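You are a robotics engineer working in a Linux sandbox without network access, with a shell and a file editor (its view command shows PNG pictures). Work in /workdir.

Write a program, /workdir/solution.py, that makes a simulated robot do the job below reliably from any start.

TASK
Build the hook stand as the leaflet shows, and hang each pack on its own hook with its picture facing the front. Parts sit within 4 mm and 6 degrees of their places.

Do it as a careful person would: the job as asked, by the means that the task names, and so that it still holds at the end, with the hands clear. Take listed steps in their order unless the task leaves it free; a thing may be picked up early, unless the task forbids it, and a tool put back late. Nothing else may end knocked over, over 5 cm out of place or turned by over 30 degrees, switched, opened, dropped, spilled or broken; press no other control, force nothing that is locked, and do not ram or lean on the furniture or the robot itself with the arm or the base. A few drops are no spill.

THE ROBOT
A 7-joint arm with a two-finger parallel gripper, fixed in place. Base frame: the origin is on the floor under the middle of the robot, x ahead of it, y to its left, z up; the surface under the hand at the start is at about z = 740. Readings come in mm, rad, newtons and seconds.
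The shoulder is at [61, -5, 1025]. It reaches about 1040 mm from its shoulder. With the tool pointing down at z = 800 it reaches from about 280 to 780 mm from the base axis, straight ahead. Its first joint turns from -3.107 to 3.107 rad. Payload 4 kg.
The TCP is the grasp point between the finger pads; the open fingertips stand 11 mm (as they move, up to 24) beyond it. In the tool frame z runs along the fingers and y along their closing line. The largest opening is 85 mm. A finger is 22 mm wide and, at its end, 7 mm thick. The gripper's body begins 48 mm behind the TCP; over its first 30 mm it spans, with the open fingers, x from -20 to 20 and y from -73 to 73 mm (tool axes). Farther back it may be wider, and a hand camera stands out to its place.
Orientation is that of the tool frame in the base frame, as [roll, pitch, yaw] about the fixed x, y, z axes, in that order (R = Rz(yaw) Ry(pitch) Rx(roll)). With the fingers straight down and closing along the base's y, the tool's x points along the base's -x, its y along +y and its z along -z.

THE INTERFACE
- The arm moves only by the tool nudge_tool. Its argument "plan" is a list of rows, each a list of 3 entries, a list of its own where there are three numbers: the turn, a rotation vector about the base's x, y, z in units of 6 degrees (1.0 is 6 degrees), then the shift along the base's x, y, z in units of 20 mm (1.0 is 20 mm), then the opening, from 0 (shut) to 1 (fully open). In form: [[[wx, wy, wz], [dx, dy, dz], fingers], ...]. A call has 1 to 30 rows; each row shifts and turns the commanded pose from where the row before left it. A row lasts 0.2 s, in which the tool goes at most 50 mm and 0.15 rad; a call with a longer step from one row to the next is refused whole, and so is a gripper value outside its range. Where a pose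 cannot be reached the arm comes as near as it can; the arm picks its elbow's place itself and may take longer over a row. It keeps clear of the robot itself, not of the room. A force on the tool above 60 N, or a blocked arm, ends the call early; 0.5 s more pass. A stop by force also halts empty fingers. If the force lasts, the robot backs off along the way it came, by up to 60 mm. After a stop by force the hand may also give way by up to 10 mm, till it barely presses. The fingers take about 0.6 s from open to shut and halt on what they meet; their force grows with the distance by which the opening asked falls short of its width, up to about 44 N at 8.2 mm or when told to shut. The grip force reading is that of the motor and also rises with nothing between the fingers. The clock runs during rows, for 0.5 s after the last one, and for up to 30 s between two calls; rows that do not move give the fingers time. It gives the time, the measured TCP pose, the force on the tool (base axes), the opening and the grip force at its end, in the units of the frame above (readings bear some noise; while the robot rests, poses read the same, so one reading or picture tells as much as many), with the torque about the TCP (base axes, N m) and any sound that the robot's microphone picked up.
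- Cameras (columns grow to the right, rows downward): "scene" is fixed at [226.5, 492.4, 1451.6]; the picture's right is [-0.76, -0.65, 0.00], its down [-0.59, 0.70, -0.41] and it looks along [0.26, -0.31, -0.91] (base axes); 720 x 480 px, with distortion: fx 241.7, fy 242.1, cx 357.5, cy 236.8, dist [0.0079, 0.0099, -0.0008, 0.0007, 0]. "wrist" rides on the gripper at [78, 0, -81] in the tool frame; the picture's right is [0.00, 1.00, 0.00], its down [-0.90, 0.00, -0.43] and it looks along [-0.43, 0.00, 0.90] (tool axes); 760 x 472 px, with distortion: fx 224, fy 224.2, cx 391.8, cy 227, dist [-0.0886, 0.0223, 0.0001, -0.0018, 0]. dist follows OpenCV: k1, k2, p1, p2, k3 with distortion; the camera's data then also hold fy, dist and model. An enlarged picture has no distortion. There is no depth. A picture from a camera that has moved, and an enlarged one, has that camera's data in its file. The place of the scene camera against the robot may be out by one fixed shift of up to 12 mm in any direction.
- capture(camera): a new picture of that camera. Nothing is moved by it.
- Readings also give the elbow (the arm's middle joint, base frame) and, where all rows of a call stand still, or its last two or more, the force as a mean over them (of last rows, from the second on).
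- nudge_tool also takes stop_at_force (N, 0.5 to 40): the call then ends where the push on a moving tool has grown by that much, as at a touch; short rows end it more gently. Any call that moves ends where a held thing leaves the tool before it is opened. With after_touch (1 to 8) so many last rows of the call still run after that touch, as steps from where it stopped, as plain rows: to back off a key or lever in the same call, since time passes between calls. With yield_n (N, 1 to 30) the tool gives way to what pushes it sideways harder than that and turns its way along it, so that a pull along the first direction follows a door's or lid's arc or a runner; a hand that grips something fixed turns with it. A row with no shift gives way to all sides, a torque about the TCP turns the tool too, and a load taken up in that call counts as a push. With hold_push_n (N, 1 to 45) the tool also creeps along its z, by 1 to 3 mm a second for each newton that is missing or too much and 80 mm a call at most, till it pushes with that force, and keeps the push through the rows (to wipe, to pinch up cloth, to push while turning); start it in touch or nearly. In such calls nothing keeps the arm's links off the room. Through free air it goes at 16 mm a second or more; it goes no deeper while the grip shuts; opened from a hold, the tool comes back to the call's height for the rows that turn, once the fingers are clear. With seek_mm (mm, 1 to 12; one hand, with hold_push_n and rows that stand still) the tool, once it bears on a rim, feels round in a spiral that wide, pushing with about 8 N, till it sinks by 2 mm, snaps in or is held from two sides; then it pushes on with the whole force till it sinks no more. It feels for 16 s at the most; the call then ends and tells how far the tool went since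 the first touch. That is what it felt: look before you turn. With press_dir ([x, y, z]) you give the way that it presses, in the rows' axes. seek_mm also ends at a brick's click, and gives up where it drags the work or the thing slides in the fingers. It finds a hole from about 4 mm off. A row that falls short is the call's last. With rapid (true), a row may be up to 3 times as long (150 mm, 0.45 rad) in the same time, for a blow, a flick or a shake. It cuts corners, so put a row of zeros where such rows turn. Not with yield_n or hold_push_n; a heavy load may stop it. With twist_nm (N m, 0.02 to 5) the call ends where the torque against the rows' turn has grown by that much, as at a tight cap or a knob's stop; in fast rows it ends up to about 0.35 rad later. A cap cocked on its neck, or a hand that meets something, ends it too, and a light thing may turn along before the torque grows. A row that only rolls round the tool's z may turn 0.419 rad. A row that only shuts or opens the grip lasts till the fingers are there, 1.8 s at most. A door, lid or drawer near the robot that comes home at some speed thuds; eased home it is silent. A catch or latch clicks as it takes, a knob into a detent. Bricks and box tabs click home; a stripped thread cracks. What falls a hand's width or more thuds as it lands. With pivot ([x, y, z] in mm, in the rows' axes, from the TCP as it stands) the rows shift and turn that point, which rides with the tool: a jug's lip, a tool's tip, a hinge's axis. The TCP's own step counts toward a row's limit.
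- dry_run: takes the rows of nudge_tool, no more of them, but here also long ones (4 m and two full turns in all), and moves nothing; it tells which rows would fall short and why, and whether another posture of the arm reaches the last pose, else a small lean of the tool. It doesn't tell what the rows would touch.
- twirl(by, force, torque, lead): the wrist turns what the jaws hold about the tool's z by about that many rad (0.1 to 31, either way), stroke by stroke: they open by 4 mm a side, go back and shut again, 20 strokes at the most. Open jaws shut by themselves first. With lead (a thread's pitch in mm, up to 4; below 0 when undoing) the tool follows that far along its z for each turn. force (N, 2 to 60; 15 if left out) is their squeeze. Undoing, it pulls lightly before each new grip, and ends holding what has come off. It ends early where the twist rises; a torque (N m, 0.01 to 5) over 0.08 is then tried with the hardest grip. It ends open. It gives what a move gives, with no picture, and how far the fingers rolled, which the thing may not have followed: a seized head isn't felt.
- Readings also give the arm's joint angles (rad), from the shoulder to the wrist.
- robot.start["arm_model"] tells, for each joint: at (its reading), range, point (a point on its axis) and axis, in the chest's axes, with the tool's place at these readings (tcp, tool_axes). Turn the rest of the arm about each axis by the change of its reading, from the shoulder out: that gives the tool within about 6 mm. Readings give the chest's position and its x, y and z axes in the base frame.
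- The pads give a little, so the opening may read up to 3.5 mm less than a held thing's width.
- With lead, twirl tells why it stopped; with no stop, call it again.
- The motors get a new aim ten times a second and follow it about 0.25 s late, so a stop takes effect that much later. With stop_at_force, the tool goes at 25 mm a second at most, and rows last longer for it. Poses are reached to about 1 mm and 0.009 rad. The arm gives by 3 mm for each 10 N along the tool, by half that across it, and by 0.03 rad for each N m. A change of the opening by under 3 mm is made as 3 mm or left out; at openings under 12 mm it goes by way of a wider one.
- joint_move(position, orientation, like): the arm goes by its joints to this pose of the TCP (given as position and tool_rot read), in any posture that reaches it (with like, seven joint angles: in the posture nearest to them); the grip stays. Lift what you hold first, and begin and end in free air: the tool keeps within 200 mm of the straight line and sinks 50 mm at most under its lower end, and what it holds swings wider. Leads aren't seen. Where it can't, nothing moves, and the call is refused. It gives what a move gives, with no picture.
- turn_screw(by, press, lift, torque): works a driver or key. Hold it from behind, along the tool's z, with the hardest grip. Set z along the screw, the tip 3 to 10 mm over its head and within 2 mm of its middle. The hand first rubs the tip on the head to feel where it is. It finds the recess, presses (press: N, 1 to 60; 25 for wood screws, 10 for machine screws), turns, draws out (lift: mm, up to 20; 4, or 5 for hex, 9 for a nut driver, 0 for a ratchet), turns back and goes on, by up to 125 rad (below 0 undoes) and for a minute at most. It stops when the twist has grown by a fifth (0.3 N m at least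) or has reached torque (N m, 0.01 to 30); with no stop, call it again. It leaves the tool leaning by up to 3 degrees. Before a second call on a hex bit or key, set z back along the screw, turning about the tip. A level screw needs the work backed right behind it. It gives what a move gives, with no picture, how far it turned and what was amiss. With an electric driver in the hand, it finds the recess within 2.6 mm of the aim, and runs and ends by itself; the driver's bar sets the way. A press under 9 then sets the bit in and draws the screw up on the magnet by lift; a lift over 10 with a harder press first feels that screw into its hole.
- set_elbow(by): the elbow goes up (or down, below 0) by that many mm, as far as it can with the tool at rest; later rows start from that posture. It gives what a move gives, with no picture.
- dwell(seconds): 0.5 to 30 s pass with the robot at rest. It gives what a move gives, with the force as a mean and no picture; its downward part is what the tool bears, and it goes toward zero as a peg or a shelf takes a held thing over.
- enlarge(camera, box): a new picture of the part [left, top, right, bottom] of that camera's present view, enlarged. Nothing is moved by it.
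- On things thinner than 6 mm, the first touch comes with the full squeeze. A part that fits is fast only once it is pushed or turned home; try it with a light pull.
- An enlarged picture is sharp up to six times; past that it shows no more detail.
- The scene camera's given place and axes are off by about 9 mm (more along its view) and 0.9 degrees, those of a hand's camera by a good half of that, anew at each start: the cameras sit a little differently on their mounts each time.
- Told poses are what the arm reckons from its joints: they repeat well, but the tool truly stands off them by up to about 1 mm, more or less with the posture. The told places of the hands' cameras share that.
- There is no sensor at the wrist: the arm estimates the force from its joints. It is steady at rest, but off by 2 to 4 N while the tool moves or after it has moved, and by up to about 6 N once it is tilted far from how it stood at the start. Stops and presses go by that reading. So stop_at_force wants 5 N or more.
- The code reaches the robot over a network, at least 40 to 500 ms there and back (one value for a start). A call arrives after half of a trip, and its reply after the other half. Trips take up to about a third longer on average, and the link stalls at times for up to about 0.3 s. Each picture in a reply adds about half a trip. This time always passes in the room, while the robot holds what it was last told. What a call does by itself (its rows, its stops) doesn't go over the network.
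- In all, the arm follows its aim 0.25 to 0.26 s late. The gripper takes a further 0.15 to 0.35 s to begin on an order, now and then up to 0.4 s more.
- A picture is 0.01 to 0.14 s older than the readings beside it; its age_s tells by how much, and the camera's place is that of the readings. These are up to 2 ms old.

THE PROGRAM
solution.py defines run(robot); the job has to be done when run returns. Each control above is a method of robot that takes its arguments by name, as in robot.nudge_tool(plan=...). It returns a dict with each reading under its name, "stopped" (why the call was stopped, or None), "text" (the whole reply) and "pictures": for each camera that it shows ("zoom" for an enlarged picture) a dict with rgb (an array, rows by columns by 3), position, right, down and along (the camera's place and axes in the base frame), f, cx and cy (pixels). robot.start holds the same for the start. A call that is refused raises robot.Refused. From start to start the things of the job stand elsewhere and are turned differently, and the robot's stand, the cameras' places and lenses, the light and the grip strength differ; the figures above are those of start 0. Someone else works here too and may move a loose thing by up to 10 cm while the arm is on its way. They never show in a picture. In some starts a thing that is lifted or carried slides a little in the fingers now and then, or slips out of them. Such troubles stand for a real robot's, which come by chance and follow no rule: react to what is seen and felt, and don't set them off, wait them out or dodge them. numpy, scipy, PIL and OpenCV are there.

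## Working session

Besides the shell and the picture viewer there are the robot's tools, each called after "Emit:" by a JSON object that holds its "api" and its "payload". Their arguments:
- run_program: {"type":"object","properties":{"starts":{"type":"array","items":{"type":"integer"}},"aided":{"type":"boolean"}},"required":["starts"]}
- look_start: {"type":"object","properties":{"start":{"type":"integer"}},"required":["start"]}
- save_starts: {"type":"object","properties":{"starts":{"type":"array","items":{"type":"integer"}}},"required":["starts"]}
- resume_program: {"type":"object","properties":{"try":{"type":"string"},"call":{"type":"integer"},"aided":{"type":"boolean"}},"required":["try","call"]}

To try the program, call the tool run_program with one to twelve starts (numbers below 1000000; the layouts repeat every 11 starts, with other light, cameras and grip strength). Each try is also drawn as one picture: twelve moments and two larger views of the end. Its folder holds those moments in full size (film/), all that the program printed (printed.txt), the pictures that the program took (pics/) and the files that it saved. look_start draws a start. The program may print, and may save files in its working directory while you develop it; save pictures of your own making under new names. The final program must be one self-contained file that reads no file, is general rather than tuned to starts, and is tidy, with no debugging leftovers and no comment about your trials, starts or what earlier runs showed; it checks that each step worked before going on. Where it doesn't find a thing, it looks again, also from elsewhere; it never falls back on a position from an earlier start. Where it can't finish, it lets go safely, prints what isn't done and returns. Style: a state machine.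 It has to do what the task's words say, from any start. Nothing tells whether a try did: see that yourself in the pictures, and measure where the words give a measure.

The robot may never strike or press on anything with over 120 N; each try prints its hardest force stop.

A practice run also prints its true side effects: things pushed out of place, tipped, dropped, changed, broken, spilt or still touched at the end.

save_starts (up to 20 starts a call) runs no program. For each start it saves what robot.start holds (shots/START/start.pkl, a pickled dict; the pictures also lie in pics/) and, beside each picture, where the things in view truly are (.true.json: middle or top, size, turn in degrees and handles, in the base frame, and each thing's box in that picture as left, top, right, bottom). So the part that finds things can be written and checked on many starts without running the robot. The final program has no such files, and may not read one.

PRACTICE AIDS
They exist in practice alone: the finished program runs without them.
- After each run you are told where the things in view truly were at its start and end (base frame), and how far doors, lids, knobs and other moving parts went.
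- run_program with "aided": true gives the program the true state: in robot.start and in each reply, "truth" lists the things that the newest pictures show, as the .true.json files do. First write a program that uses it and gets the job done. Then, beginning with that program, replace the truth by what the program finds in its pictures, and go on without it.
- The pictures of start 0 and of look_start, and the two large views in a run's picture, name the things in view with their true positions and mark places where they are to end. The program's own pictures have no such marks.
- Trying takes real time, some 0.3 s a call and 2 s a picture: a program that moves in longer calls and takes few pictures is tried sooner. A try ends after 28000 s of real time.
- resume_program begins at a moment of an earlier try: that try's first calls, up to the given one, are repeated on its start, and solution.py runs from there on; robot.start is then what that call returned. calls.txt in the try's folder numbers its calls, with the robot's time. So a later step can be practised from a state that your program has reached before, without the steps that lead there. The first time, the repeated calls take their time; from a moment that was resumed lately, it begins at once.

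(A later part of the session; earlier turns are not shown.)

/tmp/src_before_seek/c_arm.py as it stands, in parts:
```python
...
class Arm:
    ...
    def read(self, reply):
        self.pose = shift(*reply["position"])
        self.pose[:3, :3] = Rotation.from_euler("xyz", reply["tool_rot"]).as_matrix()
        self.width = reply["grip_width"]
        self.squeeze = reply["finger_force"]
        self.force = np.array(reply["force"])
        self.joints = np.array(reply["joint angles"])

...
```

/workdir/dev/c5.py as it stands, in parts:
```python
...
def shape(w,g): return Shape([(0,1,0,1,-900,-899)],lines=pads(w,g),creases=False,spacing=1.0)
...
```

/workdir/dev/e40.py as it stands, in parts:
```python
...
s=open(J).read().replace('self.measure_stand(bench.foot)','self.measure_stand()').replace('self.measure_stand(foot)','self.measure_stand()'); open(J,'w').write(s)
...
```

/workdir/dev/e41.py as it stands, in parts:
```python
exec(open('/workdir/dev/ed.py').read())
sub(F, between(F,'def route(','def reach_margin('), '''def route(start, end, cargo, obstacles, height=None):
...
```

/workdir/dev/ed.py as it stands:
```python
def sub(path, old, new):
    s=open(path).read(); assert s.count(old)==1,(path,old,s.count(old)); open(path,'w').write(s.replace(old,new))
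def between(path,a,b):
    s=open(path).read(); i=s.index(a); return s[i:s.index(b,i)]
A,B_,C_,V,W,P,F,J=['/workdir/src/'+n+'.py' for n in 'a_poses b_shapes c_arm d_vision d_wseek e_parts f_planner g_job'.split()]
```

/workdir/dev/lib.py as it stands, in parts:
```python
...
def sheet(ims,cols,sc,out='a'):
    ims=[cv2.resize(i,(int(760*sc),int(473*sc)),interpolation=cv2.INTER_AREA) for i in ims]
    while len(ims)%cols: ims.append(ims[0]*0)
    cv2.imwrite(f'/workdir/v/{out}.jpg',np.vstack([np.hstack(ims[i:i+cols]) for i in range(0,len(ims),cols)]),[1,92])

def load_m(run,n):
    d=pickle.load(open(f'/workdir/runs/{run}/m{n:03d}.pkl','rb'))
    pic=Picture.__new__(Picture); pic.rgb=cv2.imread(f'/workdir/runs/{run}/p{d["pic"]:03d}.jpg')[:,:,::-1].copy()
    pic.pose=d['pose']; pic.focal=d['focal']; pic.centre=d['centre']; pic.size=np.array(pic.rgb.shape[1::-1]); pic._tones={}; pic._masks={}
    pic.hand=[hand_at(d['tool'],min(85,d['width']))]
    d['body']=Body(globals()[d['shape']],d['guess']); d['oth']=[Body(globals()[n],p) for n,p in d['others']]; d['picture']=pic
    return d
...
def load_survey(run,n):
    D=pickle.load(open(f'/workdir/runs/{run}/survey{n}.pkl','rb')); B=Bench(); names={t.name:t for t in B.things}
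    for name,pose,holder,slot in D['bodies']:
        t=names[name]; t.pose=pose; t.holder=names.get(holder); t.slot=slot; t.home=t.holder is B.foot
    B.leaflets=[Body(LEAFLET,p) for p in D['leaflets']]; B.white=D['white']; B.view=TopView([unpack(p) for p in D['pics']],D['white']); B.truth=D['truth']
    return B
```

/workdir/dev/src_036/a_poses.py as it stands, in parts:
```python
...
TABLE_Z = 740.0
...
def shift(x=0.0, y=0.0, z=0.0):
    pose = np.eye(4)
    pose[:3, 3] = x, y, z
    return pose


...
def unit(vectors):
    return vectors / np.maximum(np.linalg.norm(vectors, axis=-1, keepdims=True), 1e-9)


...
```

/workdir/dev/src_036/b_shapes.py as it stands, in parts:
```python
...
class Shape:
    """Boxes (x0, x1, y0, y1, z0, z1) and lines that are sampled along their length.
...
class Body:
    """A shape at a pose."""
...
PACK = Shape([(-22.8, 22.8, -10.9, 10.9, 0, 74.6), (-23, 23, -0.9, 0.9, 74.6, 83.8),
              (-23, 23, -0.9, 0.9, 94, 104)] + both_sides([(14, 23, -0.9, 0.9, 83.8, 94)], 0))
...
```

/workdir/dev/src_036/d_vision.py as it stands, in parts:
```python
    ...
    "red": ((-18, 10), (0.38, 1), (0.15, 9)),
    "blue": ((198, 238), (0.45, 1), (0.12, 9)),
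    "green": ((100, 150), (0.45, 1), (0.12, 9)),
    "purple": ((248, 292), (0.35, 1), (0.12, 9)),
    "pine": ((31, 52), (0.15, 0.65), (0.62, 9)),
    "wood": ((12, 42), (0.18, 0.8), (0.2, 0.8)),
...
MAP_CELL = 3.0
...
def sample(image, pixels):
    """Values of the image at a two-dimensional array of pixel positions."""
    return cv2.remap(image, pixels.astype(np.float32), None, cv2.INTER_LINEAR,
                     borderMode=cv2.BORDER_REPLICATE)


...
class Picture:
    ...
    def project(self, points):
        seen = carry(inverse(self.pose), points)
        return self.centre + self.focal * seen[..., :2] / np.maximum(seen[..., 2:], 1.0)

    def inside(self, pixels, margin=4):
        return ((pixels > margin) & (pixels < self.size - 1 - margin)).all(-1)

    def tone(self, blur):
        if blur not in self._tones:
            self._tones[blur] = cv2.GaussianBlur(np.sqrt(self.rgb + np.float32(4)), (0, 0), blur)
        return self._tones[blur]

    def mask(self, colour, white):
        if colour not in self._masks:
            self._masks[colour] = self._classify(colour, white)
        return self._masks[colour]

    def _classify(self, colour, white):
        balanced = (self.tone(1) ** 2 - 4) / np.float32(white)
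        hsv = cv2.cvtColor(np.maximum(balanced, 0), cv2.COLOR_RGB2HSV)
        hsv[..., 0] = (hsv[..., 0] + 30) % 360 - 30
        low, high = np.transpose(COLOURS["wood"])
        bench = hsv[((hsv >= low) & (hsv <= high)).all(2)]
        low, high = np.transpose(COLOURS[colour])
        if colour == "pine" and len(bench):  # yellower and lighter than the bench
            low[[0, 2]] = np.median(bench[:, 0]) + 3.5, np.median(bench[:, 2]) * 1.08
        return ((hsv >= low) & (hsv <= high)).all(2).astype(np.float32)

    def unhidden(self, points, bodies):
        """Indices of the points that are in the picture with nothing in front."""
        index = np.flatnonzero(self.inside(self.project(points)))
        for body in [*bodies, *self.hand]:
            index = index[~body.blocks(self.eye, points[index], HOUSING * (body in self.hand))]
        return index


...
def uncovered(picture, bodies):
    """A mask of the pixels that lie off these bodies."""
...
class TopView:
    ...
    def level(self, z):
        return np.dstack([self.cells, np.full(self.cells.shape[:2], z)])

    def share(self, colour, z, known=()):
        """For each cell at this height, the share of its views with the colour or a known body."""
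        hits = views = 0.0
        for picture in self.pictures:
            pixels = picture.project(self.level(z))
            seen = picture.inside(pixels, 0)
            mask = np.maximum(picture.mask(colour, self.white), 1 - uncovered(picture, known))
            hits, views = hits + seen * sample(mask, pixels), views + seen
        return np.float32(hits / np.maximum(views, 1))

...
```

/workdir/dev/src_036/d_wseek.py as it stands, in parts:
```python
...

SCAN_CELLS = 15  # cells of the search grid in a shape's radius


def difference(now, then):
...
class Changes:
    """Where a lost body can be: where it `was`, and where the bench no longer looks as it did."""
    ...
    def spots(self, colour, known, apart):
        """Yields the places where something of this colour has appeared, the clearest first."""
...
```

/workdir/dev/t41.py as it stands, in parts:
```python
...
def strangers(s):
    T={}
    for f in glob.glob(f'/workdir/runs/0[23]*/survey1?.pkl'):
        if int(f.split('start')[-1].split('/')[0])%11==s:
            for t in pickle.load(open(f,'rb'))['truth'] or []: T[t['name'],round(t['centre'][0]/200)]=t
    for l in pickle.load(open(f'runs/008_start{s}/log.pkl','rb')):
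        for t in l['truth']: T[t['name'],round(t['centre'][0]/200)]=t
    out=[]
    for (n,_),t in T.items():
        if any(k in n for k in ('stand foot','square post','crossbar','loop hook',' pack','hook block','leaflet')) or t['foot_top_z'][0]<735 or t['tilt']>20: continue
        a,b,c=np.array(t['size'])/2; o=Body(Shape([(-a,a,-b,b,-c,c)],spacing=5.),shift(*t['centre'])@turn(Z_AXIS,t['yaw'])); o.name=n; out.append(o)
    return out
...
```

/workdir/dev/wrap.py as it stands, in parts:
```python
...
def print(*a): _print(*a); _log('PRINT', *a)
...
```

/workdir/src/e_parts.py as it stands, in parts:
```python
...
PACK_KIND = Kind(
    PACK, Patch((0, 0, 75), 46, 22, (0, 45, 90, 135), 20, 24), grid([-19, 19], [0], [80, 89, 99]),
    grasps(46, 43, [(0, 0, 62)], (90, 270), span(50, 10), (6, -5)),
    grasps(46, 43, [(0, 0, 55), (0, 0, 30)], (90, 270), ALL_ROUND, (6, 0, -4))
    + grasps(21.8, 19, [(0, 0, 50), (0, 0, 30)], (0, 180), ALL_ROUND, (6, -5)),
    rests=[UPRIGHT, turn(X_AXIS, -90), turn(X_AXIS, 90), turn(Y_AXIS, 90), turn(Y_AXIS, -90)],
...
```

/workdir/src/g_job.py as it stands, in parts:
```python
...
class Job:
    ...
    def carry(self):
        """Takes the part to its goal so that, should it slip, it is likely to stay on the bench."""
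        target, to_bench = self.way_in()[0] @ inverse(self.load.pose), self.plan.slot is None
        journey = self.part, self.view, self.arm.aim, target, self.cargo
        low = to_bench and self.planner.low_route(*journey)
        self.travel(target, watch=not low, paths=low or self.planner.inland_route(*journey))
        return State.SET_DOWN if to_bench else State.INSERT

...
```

Emit:
{"api": "run_program", "payload": {"starts": [75,76,77,78], "aided": true}}

```text
start 75: the program ran to its end; ended at 1162 s after 367 calls; force stops 0; side effects: none; picture: runs/038_start75/film.png
truly, at the start (base frame, mm): stand foot middle [349.0, 614.0, 761.0], turned -45.0 degrees; square post middle [556.0, 491.0, 823.0], turned -26.0 degrees; square post middle [534.0, 448.0, 823.0], turned -26.0 degrees; crossbar middle [286.0, 463.0, 752.0], turned -72.0 degrees; loop hook middle [499.0, 407.0, 771.0], turned -116.0 degrees; bag clip pack middle [177.0, 695.0, 792.0], turned -95.0 degrees; loop hook middle [473.0, 355.0, 771.0], turned -116.0 degrees; jar label pack middle [184.0, 799.0, 792.0], turned -41.0 degrees; loop hook middle [448.0, 303.0, 771.0], turned -116.0 degrees; drying sachet pack middle [161.0, 598.0, 792.0], turned -128.0 degrees; snack box middle [-66.0, 790.0, 750.0], turned 48.0 degrees
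truly, at the end (base frame, mm): stand foot middle [357.0, 576.0, 761.0], turned -45.0 degrees; square post middle [300.0, 682.0, 827.0], turned -45.0 degrees; square post middle [463.0, 520.0, 827.0], turned 45.0 degrees; crossbar middle [381.0, 600.0, 895.0], turned 135.0 degrees; loop hook middle [360.0, 578.0, 887.0], turned -45.0 degrees; bag clip pack middle [307.0, 628.0, 836.0], turned -45.0 degrees; loop hook middle [411.0, 527.0, 887.0], turned -45.0 degrees; jar label pack middle [357.0, 577.0, 836.0], turned -45.0 degrees; loop hook middle [309.0, 629.0, 887.0], turned -45.0 degrees; drying sachet pack middle [410.0, 529.0, 836.0], turned -45.0 degrees
truly, parts that move: yellow mailer right lid wing turns from 90 (shut) to 0 (open) degrees: 0 at the start, 0 to 0 on the way, 0 at the end; yellow mailer right back ear turns from 90 (shut) to 0 (open) degrees: 0 at the start, 0 to 0 on the way, 0 at the end; yellow mailer right inner wall turns from 90 (shut) to 0 (open) degrees: 0 at the start, 0 to 0 on the way, 0 at the end
FORCED hook 3 at 0.87 from [411.5 520.3 951.5]
CARRY: the hook 3 has left the fingers
APPROACH: the hook 3 is not where it was
The stand is complete.

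start 76: the program ran to its end; ended at 767 s after 301 calls; force stops 0; side effects: none; picture: runs/038_start76/film.png
truly, at the start (base frame, mm): stand foot middle [324.0, 491.0, 761.0], turned -42.0 degrees; square post middle [550.0, 316.0, 823.0], turned -44.0 degrees; square post middle [517.0, 282.0, 823.0], turned -44.0 degrees; crossbar middle [205.0, 389.0, 752.0], turned 151.0 degrees; loop hook middle [471.0, 253.0, 771.0], turned -134.0 degrees; bag clip pack middle [141.0, 578.0, 792.0], turned -10.0 degrees; loop hook middle [431.0, 211.0, 771.0], turned -134.0 degrees; jar label pack middle [210.0, 637.0, 792.0], turned 71.0 degrees; loop hook middle [391.0, 169.0, 771.0], turned -134.0 degrees; drying sachet pack middle [67.0, 570.0, 792.0], turned 112.0 degrees; hook block middle [473.0, 235.0, 762.0], turned -134.0 degrees; sale flash middle [634.0, 111.0, 783.0], turned -45.0 degrees
truly, at the end (base frame, mm): stand foot middle [324.0, 491.0, 761.0], turned -42.0 degrees; square post middle [433.0, 441.0, 827.0], turned 48.0 degrees; square post middle [261.0, 593.0, 827.0], turned -42.0 degrees; crossbar middle [347.0, 517.0, 895.0], turned -42.0 degrees; loop hook middle [380.0, 447.0, 887.0], turned -42.0 degrees; bag clip pack middle [271.0, 540.0, 836.0], turned -42.0 degrees; loop hook middle [326.0, 494.0, 887.0], turned -42.0 degrees; jar label pack middle [326.0, 494.0, 836.0], turned -42.0 degrees; loop hook middle [272.0, 542.0, 887.0], turned -42.0 degrees; drying sachet pack middle [378.0, 445.0, 836.0], turned -42.0 degrees
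truly, parts that move: yellow mailer right lid wing turns from 90 (shut) to 0 (open) degrees: 0 at the start, 0 to 0 on the way, 0 at the end; yellow mailer right inner wall turns from 90 (shut) to 0 (open) degrees: 0 at the start, 0 to 0 on the way, 0 at the end; yellow mailer right back ear turns from 90 (shut) to 0 (open) degrees: 0 at the start, 0 to 0 on the way, 0 at the end; yellow mailer right wall top turns from 90 (shut) to 0 (open) degrees: 0 at the start, 0 to 0 on the way, 0 at the end
FORCED post 1 at 0.16 from [ 512.5  297.1 1010.1]
CARRY: the post 1 has left the fingers
FORCED hook 1 at 0.26 from [462.  282.3 951.3]
CARRY: the hook 1 has left the fingers
The stand is complete.

start 77: the program ran to its end; ended at 734 s after 334 calls; force stops 0; side effects: sign flash tipped; sign flash was pushed out of place; picture: runs/038_start77/film.png
truly, at the start (base frame, mm): stand foot middle [270.0, 477.0, 761.0], turned -41.0 degrees; square post middle [457.0, 374.0, 823.0], turned -27.0 degrees; square post middle [435.0, 331.0, 823.0], turned -27.0 degrees; crossbar middle [169.0, 376.0, 752.0], turned -66.0 degrees; loop hook middle [399.0, 291.0, 771.0], turned -117.0 degrees; bag clip pack middle [57.0, 543.0, 792.0], turned -35.0 degrees; loop hook middle [373.0, 239.0, 771.0], turned -117.0 degrees; jar label pack middle [194.0, 655.0, 792.0], turned -50.0 degrees; loop hook middle [347.0, 188.0, 771.0], turned -117.0 degrees; drying sachet pack middle [68.0, 605.0, 792.0], turned -51.0 degrees; snack box middle [-101.0, 684.0, 750.0], turned 48.0 degrees
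truly, at the end (base frame, mm): stand foot middle [270.0, 477.0, 761.0], turned -41.0 degrees; square post middle [380.0, 428.0, 827.0], turned -131.0 degrees; square post middle [205.0, 577.0, 827.0], turned 49.0 degrees; crossbar middle [292.0, 502.0, 895.0], turned 139.0 degrees; loop hook middle [218.0, 525.0, 886.0], turned -41.0 degrees; bag clip pack middle [218.0, 524.0, 836.0], turned -41.0 degrees; loop hook middle [272.0, 478.0, 886.0], turned -41.0 degrees; jar label pack middle [192.0, 378.0, 751.0], turned -36.0 degrees; loop hook middle [326.0, 432.0, 886.0], turned -41.0 degrees; drying sachet pack middle [326.0, 431.0, 836.0], turned -41.0 degrees
truly, parts that move: yellow mailer right lid wing turns from 90 (shut) to 0 (open) degrees: 0 at the start, 0 to 0 on the way, 0 at the end; yellow mailer right inner wall turns from 90 (shut) to 0 (open) degrees: 0 at the start, 0 to 0 on the way, 0 at the end; yellow mailer right back ear turns from 90 (shut) to 0 (open) degrees: 0 at the start, 0 to 0 on the way, 0 at the end; yellow mailer right wall top turns from 90 (shut) to 0 (open) degrees: 0 at the start, 0 to 0 on the way, 0 at the end
FORCED post 2 at 0.28 from [ 414.3  433.5 1010.3]
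CARRY: the post 2 has left the fingers
FORCED crossbar at 0.25 from [241.5 446.1 933.3]
CARRY: the crossbar has left the fingers
FORCED green pack at 0.72 from [237.1 436.6 944.4]
CARRY: the green pack has left the fingers
SEEK: the green pack is nowhere to be seen
SEEK: the green pack is nowhere to be seen
SEEK: the green pack is nowhere to be seen
Not in place: green pack

start 78: the program ran to its end; ended at 725 s after 309 calls; force stops 0; side effects: none; picture: runs/038_start78/film.png
truly, at the start (base frame, mm): stand foot middle [428.0, 554.0, 761.0], turned -35.0 degrees; square post middle [680.0, 372.0, 823.0], turned -66.0 degrees; square post middle [636.0, 353.0, 823.0], turned -66.0 degrees; crossbar middle [275.0, 406.0, 752.0], turned -30.0 degrees; loop hook middle [583.0, 344.0, 771.0], turned -156.0 degrees; bag clip pack middle [213.0, 645.0, 792.0], turned -24.0 degrees; loop hook middle [530.0, 321.0, 771.0], turned -156.0 degrees; jar label pack middle [322.0, 719.0, 792.0], turned -73.0 degrees; loop hook middle [477.0, 298.0, 771.0], turned -156.0 degrees; drying sachet pack middle [174.0, 572.0, 792.0], turned -63.0 degrees; hook block middle [577.0, 327.0, 762.0], turned -156.0 degrees; sale flash middle [705.0, 182.0, 783.0], turned -45.0 degrees
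truly, at the end (base frame, mm): stand foot middle [405.0, 513.0, 761.0], turned -35.0 degrees; square post middle [330.0, 607.0, 827.0], turned 55.0 degrees; square post middle [519.0, 476.0, 827.0], turned 55.0 degrees; crossbar middle [425.0, 541.0, 895.0], turned -35.0 degrees; loop hook middle [348.0, 557.0, 887.0], turned -35.0 degrees; bag clip pack middle [349.0, 557.0, 836.0], turned -35.0 degrees; loop hook middle [466.0, 475.0, 887.0], turned -35.0 degrees; jar label pack middle [407.0, 516.0, 836.0], turned -34.0 degrees; loop hook middle [408.0, 515.0, 887.0], turned -35.0 degrees; drying sachet pack middle [466.0, 476.0, 836.0], turned -35.0 degrees
truly, parts that move: yellow mailer right inner wall turns from 90 (shut) to 0 (open) degrees: 0 at the start, 0 to 0 on the way, 0 at the end
FORCED post 1 at 0.65 from [ 394.6  549.  1010.1]
CARRY: the post 1 has left the fingers
FORCED crossbar at 0.12 from [319.6 449.6 873.4]
CARRY: the crossbar has left the fingers
The stand is complete.
```

```bash
cd /workdir; python3 dev/brief.py 038_start77 | grep -v cpu | cut -c1-190 | head -120
```

```text
===== 038_start77
[CARRY post 2]  #42 t92 nudge n15 gNone p[ 413.9 433.7 1078.3] F[ 2.2 -0.8 0.4] w23.2 f0.1 dq0.73 e38 heard: thud
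[CARRY post 2] PRINT FORCED post 2 at 0.28 from [ 414.3 433.5 1010.3]
[CARRY post 2] PRINT CARRY: the post 2 has left the fingers
[SEEK post 2]  seek17 post 2 spot [449.5 357.9 775. ] n3 r0.78 at [451.2 351.2 777.4] tilt 90 [([452.0, 351.0, 777.0], 90)]
[APPROACH post 2]  #62 t163 nudge n21 gNone p[521.9 246.5 956.5] F[ 1.5 -1.9 -1.8] w22.7 f0.1 dq1.36 e30 
[CARRY crossbar]  #94 t237 nudge n13 gNone p[241.6 446.1 948.3] F[ 0.3 -1.2 -1.6] w15.7 f0.0 dq0.10 e84 heard: thud
[CARRY crossbar] PRINT FORCED crossbar at 0.25 from [241.5 446.1 933.3]
[CARRY crossbar] PRINT CARRY: the crossbar has left the fingers
[SEEK crossbar]  seek39 crossbar spot [207.2 416.6 748. ] n3 r0.88 at [209.2 414.3 752.1] tilt 91 [([210.0, 415.0, 752.0], 90)]
[CHOOSE post 1]  plan crossbar slot None lean 90 cost 39.0 w24.2 open 38.2/46.2 spot [184.2 347.6 867. ] up [-1. 0. 0.]
[SET_DOWN crossbar]  m45 crossbar r0.89 v394 f258 d[ 0.4 -2.2 -0.3] [-0.1 -0.2 1.4] err[ 0.8 -2.7 -1. ] tilt 90.0/90 yaw 131/-54
[CARRY crossbar]  #142 t371 nudge n30 gNone p[ 245.8 402.7 1002.2] F[-0.6 -4.8 -2.1] w8.1 f21.9 dq1.36 e48 
[CARRY crossbar]  #143 t373 nudge n8 gNone p[303.3 493.5 962.1] F[-1.1 -2.9 -0.7] w8.1 f22.4 dq1.48 e79 
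[CARRY green pack]  #233 t551 nudge n20 gNone p[237.7 437.2 971.8] F[-0.2 -2.6 0.2] w54.0 f0.1 dq0.06 e85 heard: thud
[CARRY green pack] PRINT FORCED green pack at 0.72 from [237.1 436.6 944.4]
[CARRY green pack] PRINT CARRY: the green pack has left the fingers
[SEEK green pack] PRINT SEEK: the green pack is nowhere to be seen
[SEEK green pack] PRINT SEEK: the green pack is nowhere to be seen
[SEEK green pack] PRINT SEEK: the green pack is nowhere to be seen
[PARK] PRINT Not in place: green pack
END ba(-70,1,96 y0 t1) cr(0,33,155 y0 t4) dr(72,2,96 y0 t1) ja(6,-126,11 y5 t90) lo(-71,2,146 y0 t6) lo(1,2,146 y0 t6) lo(72,3,146 y0 t6) sq(-115,33,87 y0 t1) sq(115,35,87 y0 t1)
```

View /workdir/runs/038_start77/film.png

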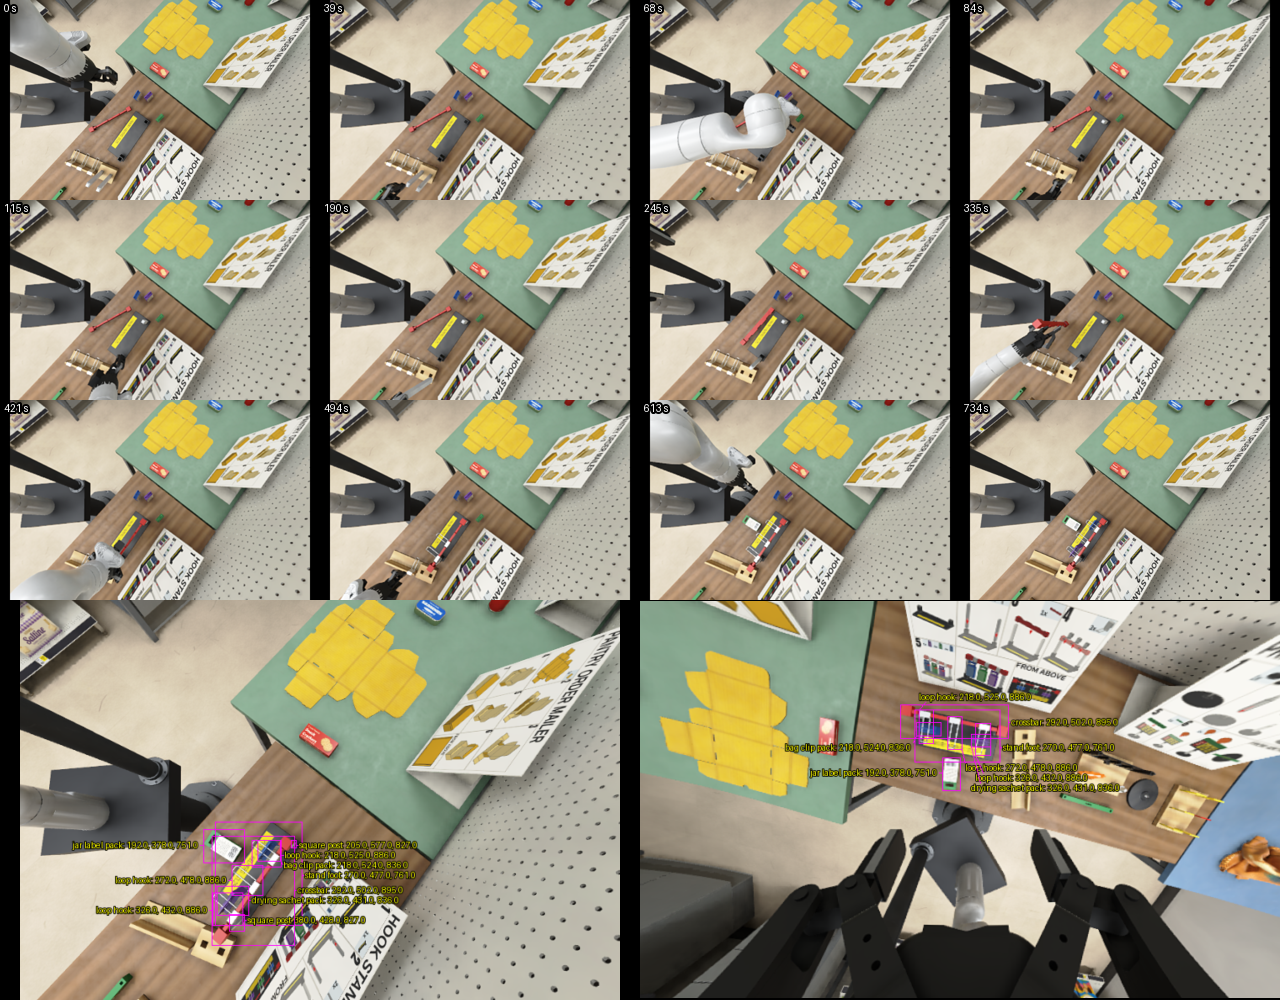

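```bash
cd /workdir; L=runs/038_start77/log.txt; awk '/seek17/,/^INSERT/' $L | cut -c1-200 | head -50; echo ...; awk '/FORCED green/,0' $L | grep -v '^   #' | cut -c1-220 | head -50; grep -n TRUE $L | wc -l; python3 - <<'EOF'
import pickle,glob
for f in sorted(glob.glob('/workdir/runs/038_start77/survey*.pkl'),key=lambda s:int(s.split('survey')[-1][:-4])):
    T=pickle.load(open(f,'rb'))['truth']; print(f.split('/')[-1],[(t['name'],t['centre'],t['size'],t['yaw'],t['tilt']) for t in T if 'flash' in t['name'] or (f.endswith('14.pkl') and any(k in t['name'] for k in ('sign','fitting','rail')))])
EOF
```

```text
 seek17 post 2 spot [449.5 357.9 775. ] n3 r0.78 at [451.2 351.2 777.4] tilt 90 [([452.0, 351.0, 777.0], 90)]
  cpu 38.7
CHOOSE post 2
REVIEW purple pack
   #59 t156 nudge n23 gNone p[190.7 525.3 946.1] F[ 0.9 -2.3 -2.3] w85.3 f0.1 dq0.71 e68 
   #60 t158 nudge n4 g15 p[191.1 525.5 938.4] F[ 0.8 -2.9 -0.4] w85.3 f0.0 dq0.71 e68 
 m18 post 1 r0.86 v148 f967 d[-0.4 -1.   0.8] [-1.  -0.2 -0.5] at[205.2 576.6 827.8]
      err[-0.8 -1.4  0.8] tilt 1.0/0 yaw -41/49
CHOOSE post 1
  plan post 2 slot 1 lean 30 cost 30.0 w15 open 23/37 
APPROACH post 2
   #62 t163 nudge n21 gNone p[521.9 246.5 956.5] F[ 1.5 -1.9 -1.8] w22.7 f0.1 dq1.36 e30 
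   #63 t166 set_e n0 gNone p[521.9 246.7 956.8] F[ 0.7 -1.4 -2.2] w22.7 f0.0 dq0.23 e30 
 w19 foot r0.91 v1622 f412 d[-2.6  0.3 -0. ] [-0. -0. -0.] at[268.8 477.4 761. ]
 w20 crossbar r0.92 v695 f412 d[-0.1 -0.3  0. ] [-0.   0.   0.1] at[168.8 375.6 752.6]
 w21 blue pack r0.81 v519 f412 d[ 0.1  0.3 -0. ] [ 0.  -0.   0.3] at[ 56.7 543.  792. ]
 w22 green pack r0.87 v524 f412 d[-0.5  0.2 -0. ] [-0. -0. -0.] at[194.2 654.8 792. ]
 w23 purple pack r0.79 v434 f412 d[ 0.   0.2 -0. ] [ 0.  -0.   0.2] at[ 67.8 605.4 792. ]
   #65 t174 nudge n9 g15 p[521.2 246.2 817.2] F[-1.7  0.5  0. ] w22.7 f0.0 dq0.20 e48 
 m24 post 2 r0.86 v306 f637 d[ 0.  -0.2 -0.1] [ 0.  0. -0.] at[451.2 351.4 777.4]
      err[-0.8  0.4  0.4] tilt 89.9/90 yaw 21/34
GRIP post 2
   #67 t176 nudge n1 gNone p[521.3 246.2 817.3] F[-1.8  0.5  0.1] w22.7 f0.0 dq0.20 e48 
   #68 t179 nudge n11 g10 p[488.  298.4 784.2] F[-1.1 -1.   5. ] w22.7 f0.0 dq0.24 e44 
   #69 t181 nudge n2 gNone p[487.5 297.9 783.7] F[-1.1 -1.2  4.7] w14.9 f22.3 dq0.24 e43 
 m25 post 2 r0.89 v320 f477 d[-0.  -0.1  1.5] [-0.  -1.1 -0.1] at[451.1 351.1 777.4]
      err[-0.9  0.1 -0.6] tilt 89.9/90 yaw 3/34
   #71 t183 nudge n5 g14 p[488.2 297.4 799.3] F[-0.8 -1.8 -1.9] w14.9 f21.9 dq0.24 e46 
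CARRY post 2
  route high
   #72 t190 nudge n30 gNone p[ 407.1  402.6 1070.2] F[-0.4 -0.2 -0.1] w14.9 f21.9 dq0.29 e37 
   #73 t192 nudge n7 gNone p[ 385.7  422.9 1074.5] F[ 1.8 -2.1 -1.7] w14.9 f22.1 dq0.40 e43 
 w26 foot r0.93 v1823 f412 d[-1.8  0.8 -0. ] [ 0. -0. -0.] at[269.7 477.3 761. ]
 w27 crossbar r0.91 v871 f412 d[-0.3 -0.9 -0. ] [-0.  0. -0.] at[169.3 375.7 752.6]
 w28 blue pack r0.78 v378 f412 d[-0.7 -0.6  0. ] [ 0.  -0.   0.2] at[ 57.9 543.3 792. ]
 w29 green pack r0.86 v456 f412 d[-0.9 -0.2  0. ] [ 0.  -0.   0.8] at[194.7 654.7 792. ]
 w30 purple pack r0.77 v354 f412 d[-0.2 -0.7  0. ] [-0.  -0.  -0.2] at[ 68.6 605.8 792. ]
   #75 t199 nudge n9 g15 p[385.8 422.8 933.3] F[-1.8 -1.5 -0.7] w14.9 f21.9 dq0.38 e81 
INSERT post 2
...
PRINT FORCED green pack at 0.72 from [237.1 436.6 944.4]
PRINT CARRY: the green pack has left the fingers
SURVEY green pack
   TRUE [('stand foo', [270, 477, 761], -41, 0), ('square po', [380, 429, 827], -130, 0), ('square po', [206, 578, 827], 50, 0), ('crossbar', [293, 503, 895], 140, 1), ('loop hook', [219, 526, 888], -40, 3), ('bag clip '
   [('foot', [271.0, 476.0, 761.0], -40), ('hook block', [405.0, 274.0, 763.0], -117), ('blue pack', [57.0, 543.0, 792.0], 145), ('purple pack', [68.0, 606.0, 792.0], 129), ('leaflet', [454.0, 591.0, 872.0], -41)]
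CHOOSE green pack
SEEK green pack
PRINT SEEK: the green pack is nowhere to be seen
SURVEY green pack
   TRUE [('stand foo', [270, 477, 761], -41, 0), ('square po', [380, 429, 827], -130, 0), ('square po', [206, 578, 827], 50, 0), ('crossbar', [293, 503, 895], 140, 1), ('loop hook', [219, 526, 888], -40, 3), ('bag clip '
   [('foot', [271.0, 476.0, 761.0], -40), ('hook block', [405.0, 274.0, 763.0], -117), ('blue pack', [57.0, 543.0, 792.0], 145), ('purple pack', [68.0, 606.0, 792.0], 129), ('leaflet', [454.0, 591.0, 872.0], -41)]
CHOOSE green pack
SEEK green pack
PRINT SEEK: the green pack is nowhere to be seen
SURVEY green pack
   TRUE [('stand foo', [270, 477, 761], -41, 0), ('square po', [380, 429, 827], -130, 0), ('square po', [206, 578, 827], 50, 0), ('crossbar', [293, 503, 895], 140, 1), ('loop hook', [219, 526, 888], -40, 3), ('bag clip '
   [('foot', [271.0, 476.0, 761.0], -40), ('hook block', [405.0, 274.0, 763.0], -117), ('blue pack', [57.0, 543.0, 792.0], 145), ('purple pack', [68.0, 606.0, 792.0], 129), ('leaflet', [454.0, 591.0, 872.0], -41)]
CHOOSE green pack
SEEK green pack
PRINT SEEK: the green pack is nowhere to be seen
SURVEY green pack
   TRUE [('stand foo', [270, 477, 761], -41, 0), ('square po', [380, 429, 827], -130, 0), ('square po', [206, 578, 827], 50, 0), ('crossbar', [293, 503, 895], 140, 1), ('loop hook', [219, 526, 888], -40, 3), ('bag clip '
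   [('foot', [271.0, 476.0, 761.0], -40), ('hook block', [405.0, 274.0, 763.0], -117), ('blue pack', [57.0, 543.0, 792.0], 145), ('purple pack', [68.0, 606.0, 792.0], 129), ('leaflet', [454.0, 591.0, 872.0], -41)]
CHOOSE green pack
REVIEW purple pack
 m90 hook 3 r0.94 v263 f762 d[-0.9 -0.5  0. ] [-0.1 -1.1  0.1] at[327.3 433.7 888.9]
      err[0.3 0.7 0.9] tilt 2.4/3 yaw -40/-40
CHOOSE hook 3
REVIEW purple pack
 m91 hook 2 r0.87 v268 f805 d[-0.3 -0.  -0. ] [ 0.  -0.1  0.6] at[274.3 479.6 888.1]
      err[1.3 0.6 0.1] tilt 3.1/3 yaw -40/-40
CHOOSE hook 2
REVIEW purple pack
 m92 hook 1 r0.89 v252 f868 d[0.4 0.3 0.1] [ 0.8  0.3 -0.5] at[219.3 526.1 888.7]
      err[0.3 0.1 0.7] tilt 2.3/3 yaw -41/-40
CHOOSE hook 1
 m93 blue pack r0.90 v370 f710 d[-1.   0.5 -0. ] [-0.  -0.   0.2] at[ 57.4 542.2 792. ]
      err[ 0.4 -0.8 -0. ] tilt 0.0/0 yaw 145/-35
 facing blue pack False
  plan blue pack slot 0 lean 10 cost 10.0 w46 open 68/68 
APPROACH blue pack
 w94 foot r0.90 v1434 f412 d[ 0.5  0.8 -0. ] [-0.   0.  -0.2] at[271.6 476.3 761. ]
 w95 blue pack r0.87 v300 f412 d[-0.2  0.1 -0. ] [-0.  -0.   0.2] at[ 57.4 542.4 792. ]
 w96 purple pack r0.89 v194 f412 d[-0.9  0.3  0. ] [ 0.   0.  -0.2] at[ 68.3 604.6 792. ]
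 m97 blue pack r0.93 v381 f816 d[-0.3  0.2 -0. ] [ 0.  -0.  -0.1] at[ 57.3 542.5 792. ]
      err[ 0.3 -0.5  0. ] tilt 0.0/0 yaw -35/-35
 facing blue pack True
GRIP blue pack
 m98 blue pack r0.88 v450 f553 d[-0.1  0.4 -0.8] [-0.6  0.1  0. ] at[ 58.7 543.1 791. ]
      err[ 0.7  0.1 -1. ] tilt 0.6/0 yaw -35/-35
8
survey14.pkl []
survey49.pkl []
survey102.pkl []
survey241.pkl []
survey248.pkl []
survey255.pkl []
survey262.pkl []
```

```bash
cd /workdir; sed -n 1,94p src/b_shapes.py; cat > dev/d41.py <<'EOF'
exec(open('/workdir/dev/lib.py').read())
B0=load_survey('038_start77',14); B=load_survey('038_start77',248); g=B.packs[1]
ch=Changes(B.view,B0.view,Body(PACK,B0.packs[1].pose)); known=[o for o in B.parts if o.pose is not None]
for col in ('green','pale','steel'): print(col,[s.round() for s in itertools.islice(ch.spots(col,known,PACK.radius),6)])
ims=[]
for p,m in zip(B.view.pictures,ch.masks):
    u=np.int32(p.project(np.array([192,378,751.]))); sl=np.s_[max(0,u[1]-70):u[1]+70,max(0,u[0]-110):u[0]+110]; print(u,p.size)
    ims+=[p.rgb[:,:,::-1][sl].copy(),np.uint8(255*np.dstack([p.mask('pale',B.white),p.mask('green',B.white),m]))[sl].copy()]
sheet(ims,2,0.7)
EOF
export OMP_NUM_THREADS=1; python3 dev/d41.py
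```

```text
# ---------------------------------------------------------------------------- shapes

def box_distance(points, boxes):
    """Distance from each point to the nearest box; below zero inside a box."""
    (low, high), points = boxes.T[..., None].copy(), points.T[:, None].copy()
    beyond = np.maximum(low - points, points - high)
    outside = np.sqrt((np.maximum(beyond, 0) ** 2).sum(0))
    return (outside + np.minimum(beyond.max(0), 0)).min(0)


def ring(x0, x1, y0, y1, z):
    return [(x0, y0, z), (x1, y0, z), (x1, y1, z), (x0, y1, z), (x0, y0, z)]


def both_sides(boxes, axis):
    """The boxes and their mirror images across this axis."""
    boxes = np.array(boxes, float).reshape(-1, 3, 2)
    mirrored = boxes.copy()
    mirrored[:, axis] = -boxes[:, axis, ::-1]
    return np.vstack([boxes, mirrored]).reshape(-1, 6).tolist()


class Shape:
    """Boxes (x0, x1, y0, y1, z0, z1) and lines that are sampled along their length.

    A line is an edge, a round wire or the border of something printed.
    """

    EDGE, WIRE, PRINT = range(3)

    def __init__(self, boxes, lines=(), wires=(), prints=(), creases=True, spacing=2.0):
        self.boxes = np.array(boxes, float).reshape(-1, 3, 2)
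        self.spacing = spacing
        rows = [self._creases()] if creases else []
        for paths, sort in ((lines, self.EDGE), (wires, self.WIRE), (prints, self.PRINT)):
            rows += [self._samples(a, b, sort) for path in paths for a, b in zip(path, path[1:])]
        rows = np.vstack(rows)
        self.points, self.tangents = rows[:, :3], rows[:, 3:6]
        self.on_wire, self.printed = rows[:, 6] == self.WIRE, rows[:, 6] == self.PRINT
        self.corners = grid(*zip(self.points.min(0), self.points.max(0)))
        self.middle = self.corners.mean(0)
        self.radius = np.linalg.norm(self.corners[0] - self.middle)
        self.core = np.average(self.boxes.mean(2), 0, np.ptp(self.boxes, axis=2).prod(1))

    def _samples(self, a, b, sort=EDGE):
        a, b = np.array(a, float), np.array(b, float)
        count = max(1, round(np.linalg.norm(b - a) / self.spacing))
        points = a + np.outer((np.arange(count) + 0.5) / count, b - a)
        return np.hstack([points, np.tile([*unit(b - a), sort], (count, 1))])

    def _creases(self):
        """Samples of those box edges that are edges of the whole solid."""
        rows = []
        for box in self.boxes:
            for a, b in itertools.combinations(grid(*box), 2):
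                if np.count_nonzero(a - b) == 1:
                    samples = self._samples(a, b)
                    quarters = grid(*[[0] if along else [-0.1, 0.1] for along in a - b])
                    filled = sum(box_distance(samples[:, :3] + quarter, self.boxes) < 0
                                 for quarter in quarters)
                    rows.append(samples[filled % 2 == 1])
        return np.vstack(rows)


class Body:
    """A shape at a pose."""

    def __init__(self, shape, pose):
        self.shape, self.pose = shape, pose

    @property
    def middle(self):
        return carry(self.pose, self.shape.middle)

    @property
    def corners(self):
        return carry(self.pose, self.shape.corners)

    @property
    def lowest(self):
        return (self.shape.points @ self.pose[2, :3]).min() + self.pose[2, 3]

    @property
    def highest(self):
        return (self.shape.points @ self.pose[2, :3]).max() + self.pose[2, 3]

    def distance_to(self, other):
        """How far the corners are, at most, from those of a body of the same shape."""
        return np.linalg.norm(self.corners - other.corners, axis=1).max()

    def blocks(self, eye, points, beyond=0.0):
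        """Which of the points this body hides with what lies `beyond` this far from the eye."""
green []
pale [array([199., 390., 760.]), array([166., 345., 748.]), array([230., 436., 760.]), array([-106.,  656.,  775.])]
steel [array([196., 388., 760.]), array([163., 333., 748.]), array([234., 432., 760.]), array([613., 136., 760.]), array([362., 207., 748.]), array([216., 286., 840.])]
[442 399] [760 473]
[358 395] [760 473]
[241 431] [760 473]
```

View /workdir/v/a.jpg

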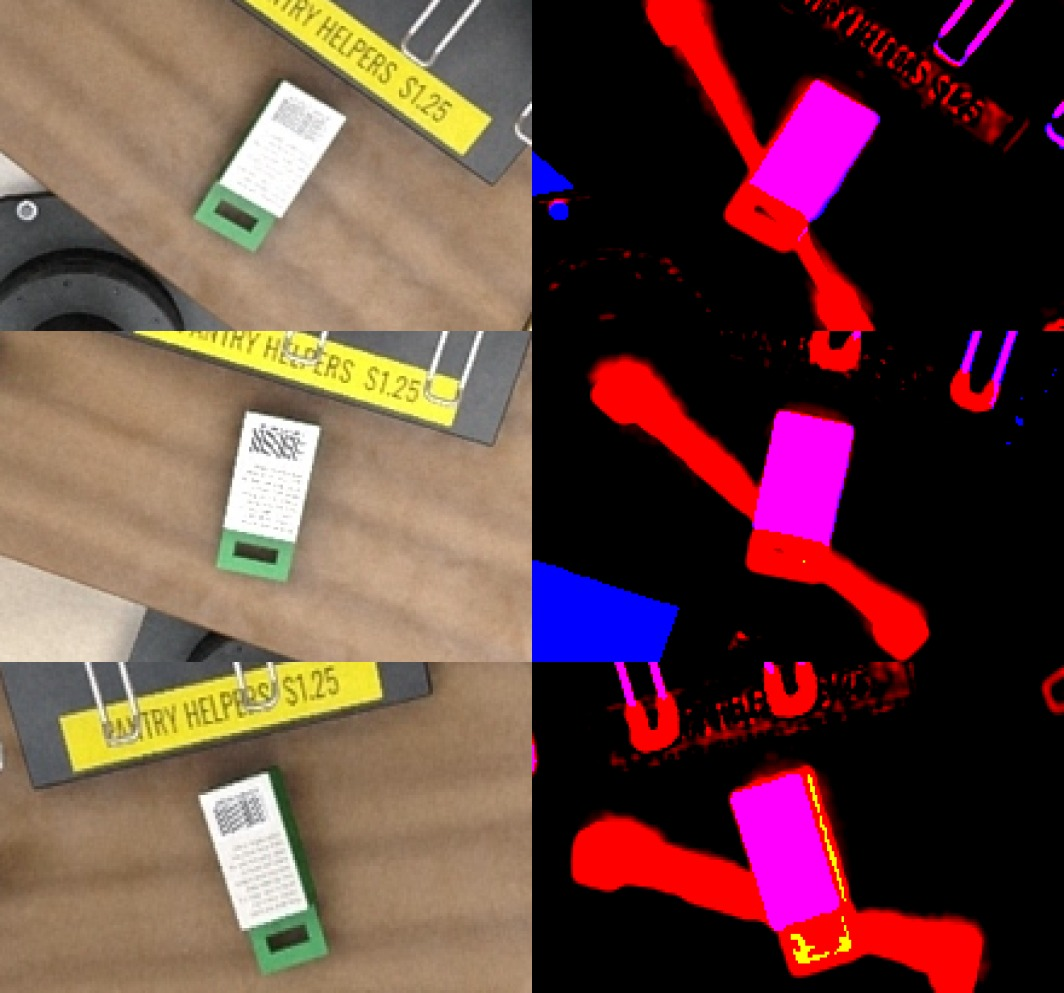

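```bash
cd /workdir; cat > dev/d42.py <<'EOF'
exec(open('/workdir/dev/lib.py').read())
def hsv_at(p,white,pts):
    bal=(sample(p.tone(1),p.project(pts)[None])**2-4)/np.float32(white); h=cv2.cvtColor(np.maximum(np.float32(bal),0),cv2.COLOR_RGB2HSV)[0]; return np.median(h,0)
B=load_survey('038_start77',248); t=[t for t in B.truth if 'jar' in t['name']][0]
print(B.white,[hsv_at(p,B.white,np.array([[166+dx,350+dy,752.] for dx,dy in ((-15,10),(15,-10),(-3,-3))])) for p in B.view.pictures])
R=collections.defaultdict(list)
for d in sorted(glob.glob('/workdir/runs/0[23]*')):
    run=d.split('/')[-1]; n=0
    for f in sorted(glob.glob(d+'/m*.pkl')):
        m=pickle.load(open(f,'rb'))
        if 'pack' not in m['name'] or m['rating']<0.75: continue
        lying=abs(m['found'][2,2])<0.5
        if not lying and int(f[-7:-4])%5: continue
        try: m=load_m(run,int(f[-7:-4]))
        except Exception: continue
        p=m['picture']; pts=carry(m['found'],PACK_KIND.paint); pts=pts[p.unhidden(pts,m['oth'])]
        if len(pts)>2 and abs(m['found'][:3,1]@unit(p.eye-pts[0]))>0.25: R[m['name'],lying].append([*hsv_at(p,m['white'],pts),run])
for k,v in sorted(R.items()):
    a=np.array([x[:3] for x in v]); print(k,len(a),'hue',np.percentile(a[:,0],[0,2,50,98,100]).round(),'sat',np.percentile(a[:,1],[0,2,10,50,100]).round(2),'val',np.percentile(a[:,2],[0,50,100]).round(2), sorted({x[3][4:] for x in v}) if k[1] else '')
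EOF
export OMP_NUM_THREADS=1; timeout 550 python3 dev/d42.py
```

```text
[238. 235. 230.] [array([129.25,   0.31,   0.62], dtype=float32), array([127.38,   0.35,   0.62], dtype=float32), array([119.11,   0.39,   0.5 ], dtype=float32)]
('blue pack', np.False_) 38 hue [219. 220. 222. 224. 225.] sat [0.67 0.68 0.71 0.79 0.85] val [0.11 0.46 0.73] 
('blue pack', np.True_) 7 hue [218. 218. 219. 227. 227.] sat [0.63 0.63 0.63 0.72 0.74] val [0.35 0.77 0.96] ['start10', 'start41']
('green pack', np.False_) 42 hue [109. 111. 126. 132. 132.] sat [0.51 0.53 0.59 0.63 0.7 ] val [0.08 0.31 0.6 ] 
('green pack', np.True_) 14 hue [131. 132. 135. 137. 138.] sat [0.39 0.41 0.47 0.51 0.6 ] val [0.28 0.67 0.8 ] ['start54']
('purple pack', np.False_) 68 hue [262. 262. 265. 276. 277.] sat [0.5  0.52 0.58 0.65 0.75] val [0.11 0.37 0.64] 
('purple pack', np.True_) 21 hue [255. 255. 259. 263. 264.] sat [0.46 0.47 0.48 0.53 0.66] val [0.42 0.82 0.9 ] ['start39', 'start55', 'start62']
```

```bash
cd /workdir; cat > dev/e42.py <<'EOF'
exec(open('/workdir/dev/ed.py').read())
sub(V,'''    "blue": ((198, 238), (0.45, 1), (0.12, 9)),
    "green": ((100, 150), (0.45, 1), (0.12, 9)),
    "purple": ((248, 292), (0.35, 1), (0.12, 9)),
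''','''    "blue": ((198, 238), (0.38, 1), (0.12, 9)),
    "green": ((98, 152), (0.22, 1), (0.12, 9)),
    "purple": ((246, 292), (0.28, 1), (0.12, 9)),
''')
sub(V,'''    def _classify(self, colour, white):
''','''    def _classify(self, colour, white):
        if colour == "foreign":  # anything but the bench top
            return np.maximum(1 - self.mask("wood", white), self.mask("pine", white))
''')
sub(V,'''    def share(self, colour, z, known=()):
        """For each cell at this height, the share of its views with the colour or a known body."""
''','''    def share(self, colour, z, known=(), counted=1.0):
        """For each cell at this height, the share of its views that show the colour.

        A view of a known body is `counted` instead.
        """
''')
sub(V,'''            mask = np.maximum(picture.mask(colour, self.white), 1 - uncovered(picture, known))
''','''            mask = np.where(uncovered(picture, known), picture.mask(colour, self.white), counted)
''')
s=open(W).read()
s+='''

def strangers(view, known):
    """Bodies that take in whatever else is seen to stand on the bench top."""
    def opened(mask, cells):
        return cv2.morphologyEx(np.uint8(mask), cv2.MORPH_OPEN, np.ones((cells, cells)))

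    def rims(mask):
        return cv2.findContours(mask, cv2.RETR_EXTERNAL, cv2.CHAIN_APPROX_SIMPLE)[0]

    top = max(rims(opened(view.share("wood", TABLE_Z) > 0.5, 9)), key=cv2.contourArea)
    top = cv2.fillConvexPoly(np.zeros(view.cells.shape[:2]), cv2.convexHull(top), 1)
    bodies = []
    for rim in rims(opened(top * view.share("foreign", TABLE_Z, known, 0) > 0.6, 9)):
        blot, boxes = cv2.drawContours(np.zeros(top.shape), [rim], 0, 1, cv2.FILLED), []
        for row in range(0, len(blot), 3):
            ends = np.flatnonzero(np.diff(blot[row:row + 3].max(0), prepend=0, append=0))
            boxes += [(*MAP_CELL * np.array([left - 1, right, row - 1, row + 3]), 0, TALLEST)
                      for left, right in ends.reshape(-1, 2)]
        lines = [[(*MAP_CELL * cell, z) for cell in rim[:, 0]] for z in (0, TALLEST)]
        bodies.append(Body(Shape(boxes, lines, creases=False, spacing=8),
                           shift(*view.origin, TABLE_Z)))
    return bodies
'''
open(W,'w').write(s)
sub(W,'''SCAN_CELLS = 15  # cells of the search grid in a shape's radius
''','''SCAN_CELLS = 15  # cells of the search grid in a shape's radius
TALLEST = 125.0  # how high the things that are no part of the job are taken to be
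''')
EOF
python3 dev/e42.py; cat > dev/d43.py <<'EOF'
exec(open('/workdir/dev/lib.py').read())
ims=[]
fs=sorted(glob.glob('/workdir/runs/0[23]*/survey1?.pkl'))
for f in fs:
    run=f.split('/')[-2]
    try: B=load_survey(run,int(f[-6:-4]))
    except Exception as e: print(run,e); continue
    t0=time.time(); S=strangers(B.view,B.bodies()); t0=time.time()-t0; v=B.view
    num=sum(sample(q.rgb,q.project(v.level(TABLE_Z)))*q.inside(q.project(v.level(TABLE_Z)),0)[...,None].astype(float) for q in v.pictures); den=sum(q.inside(q.project(v.level(TABLE_Z)),0) for q in v.pictures)
    im=np.uint8(num/np.maximum(den,1)[...,None])[:,:,::-1].copy()
    for b in S:
        for box in b.shape.boxes: cv2.rectangle(im,tuple(np.int32(box[:2,0]/3)),tuple(np.int32(box[:2,1]/3)),(255,0,255),1)
    cv2.putText(im:=np.ascontiguousarray(im[::-1][20:-60,40:]),run[1:3]+'_'+run.split('start')[1],(5,20),0,0.6,(0,255,255),2)
    ims.append(cv2.resize(im,(270,240),interpolation=cv2.INTER_AREA))
print(len(ims),t0)
for k in range(0,len(ims),30):
    part=ims[k:k+30]; part+=[ims[0]*0]*(-len(part)%6); cv2.imwrite(f'v/{"abcd"[k//30]}.jpg',np.vstack([np.hstack(part[i:i+6]) for i in range(0,len(part),6)]),[1,92])
EOF
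export OMP_NUM_THREADS=1; timeout 550 python3 dev/d43.py
```

```text
31 0.229323148727417
```

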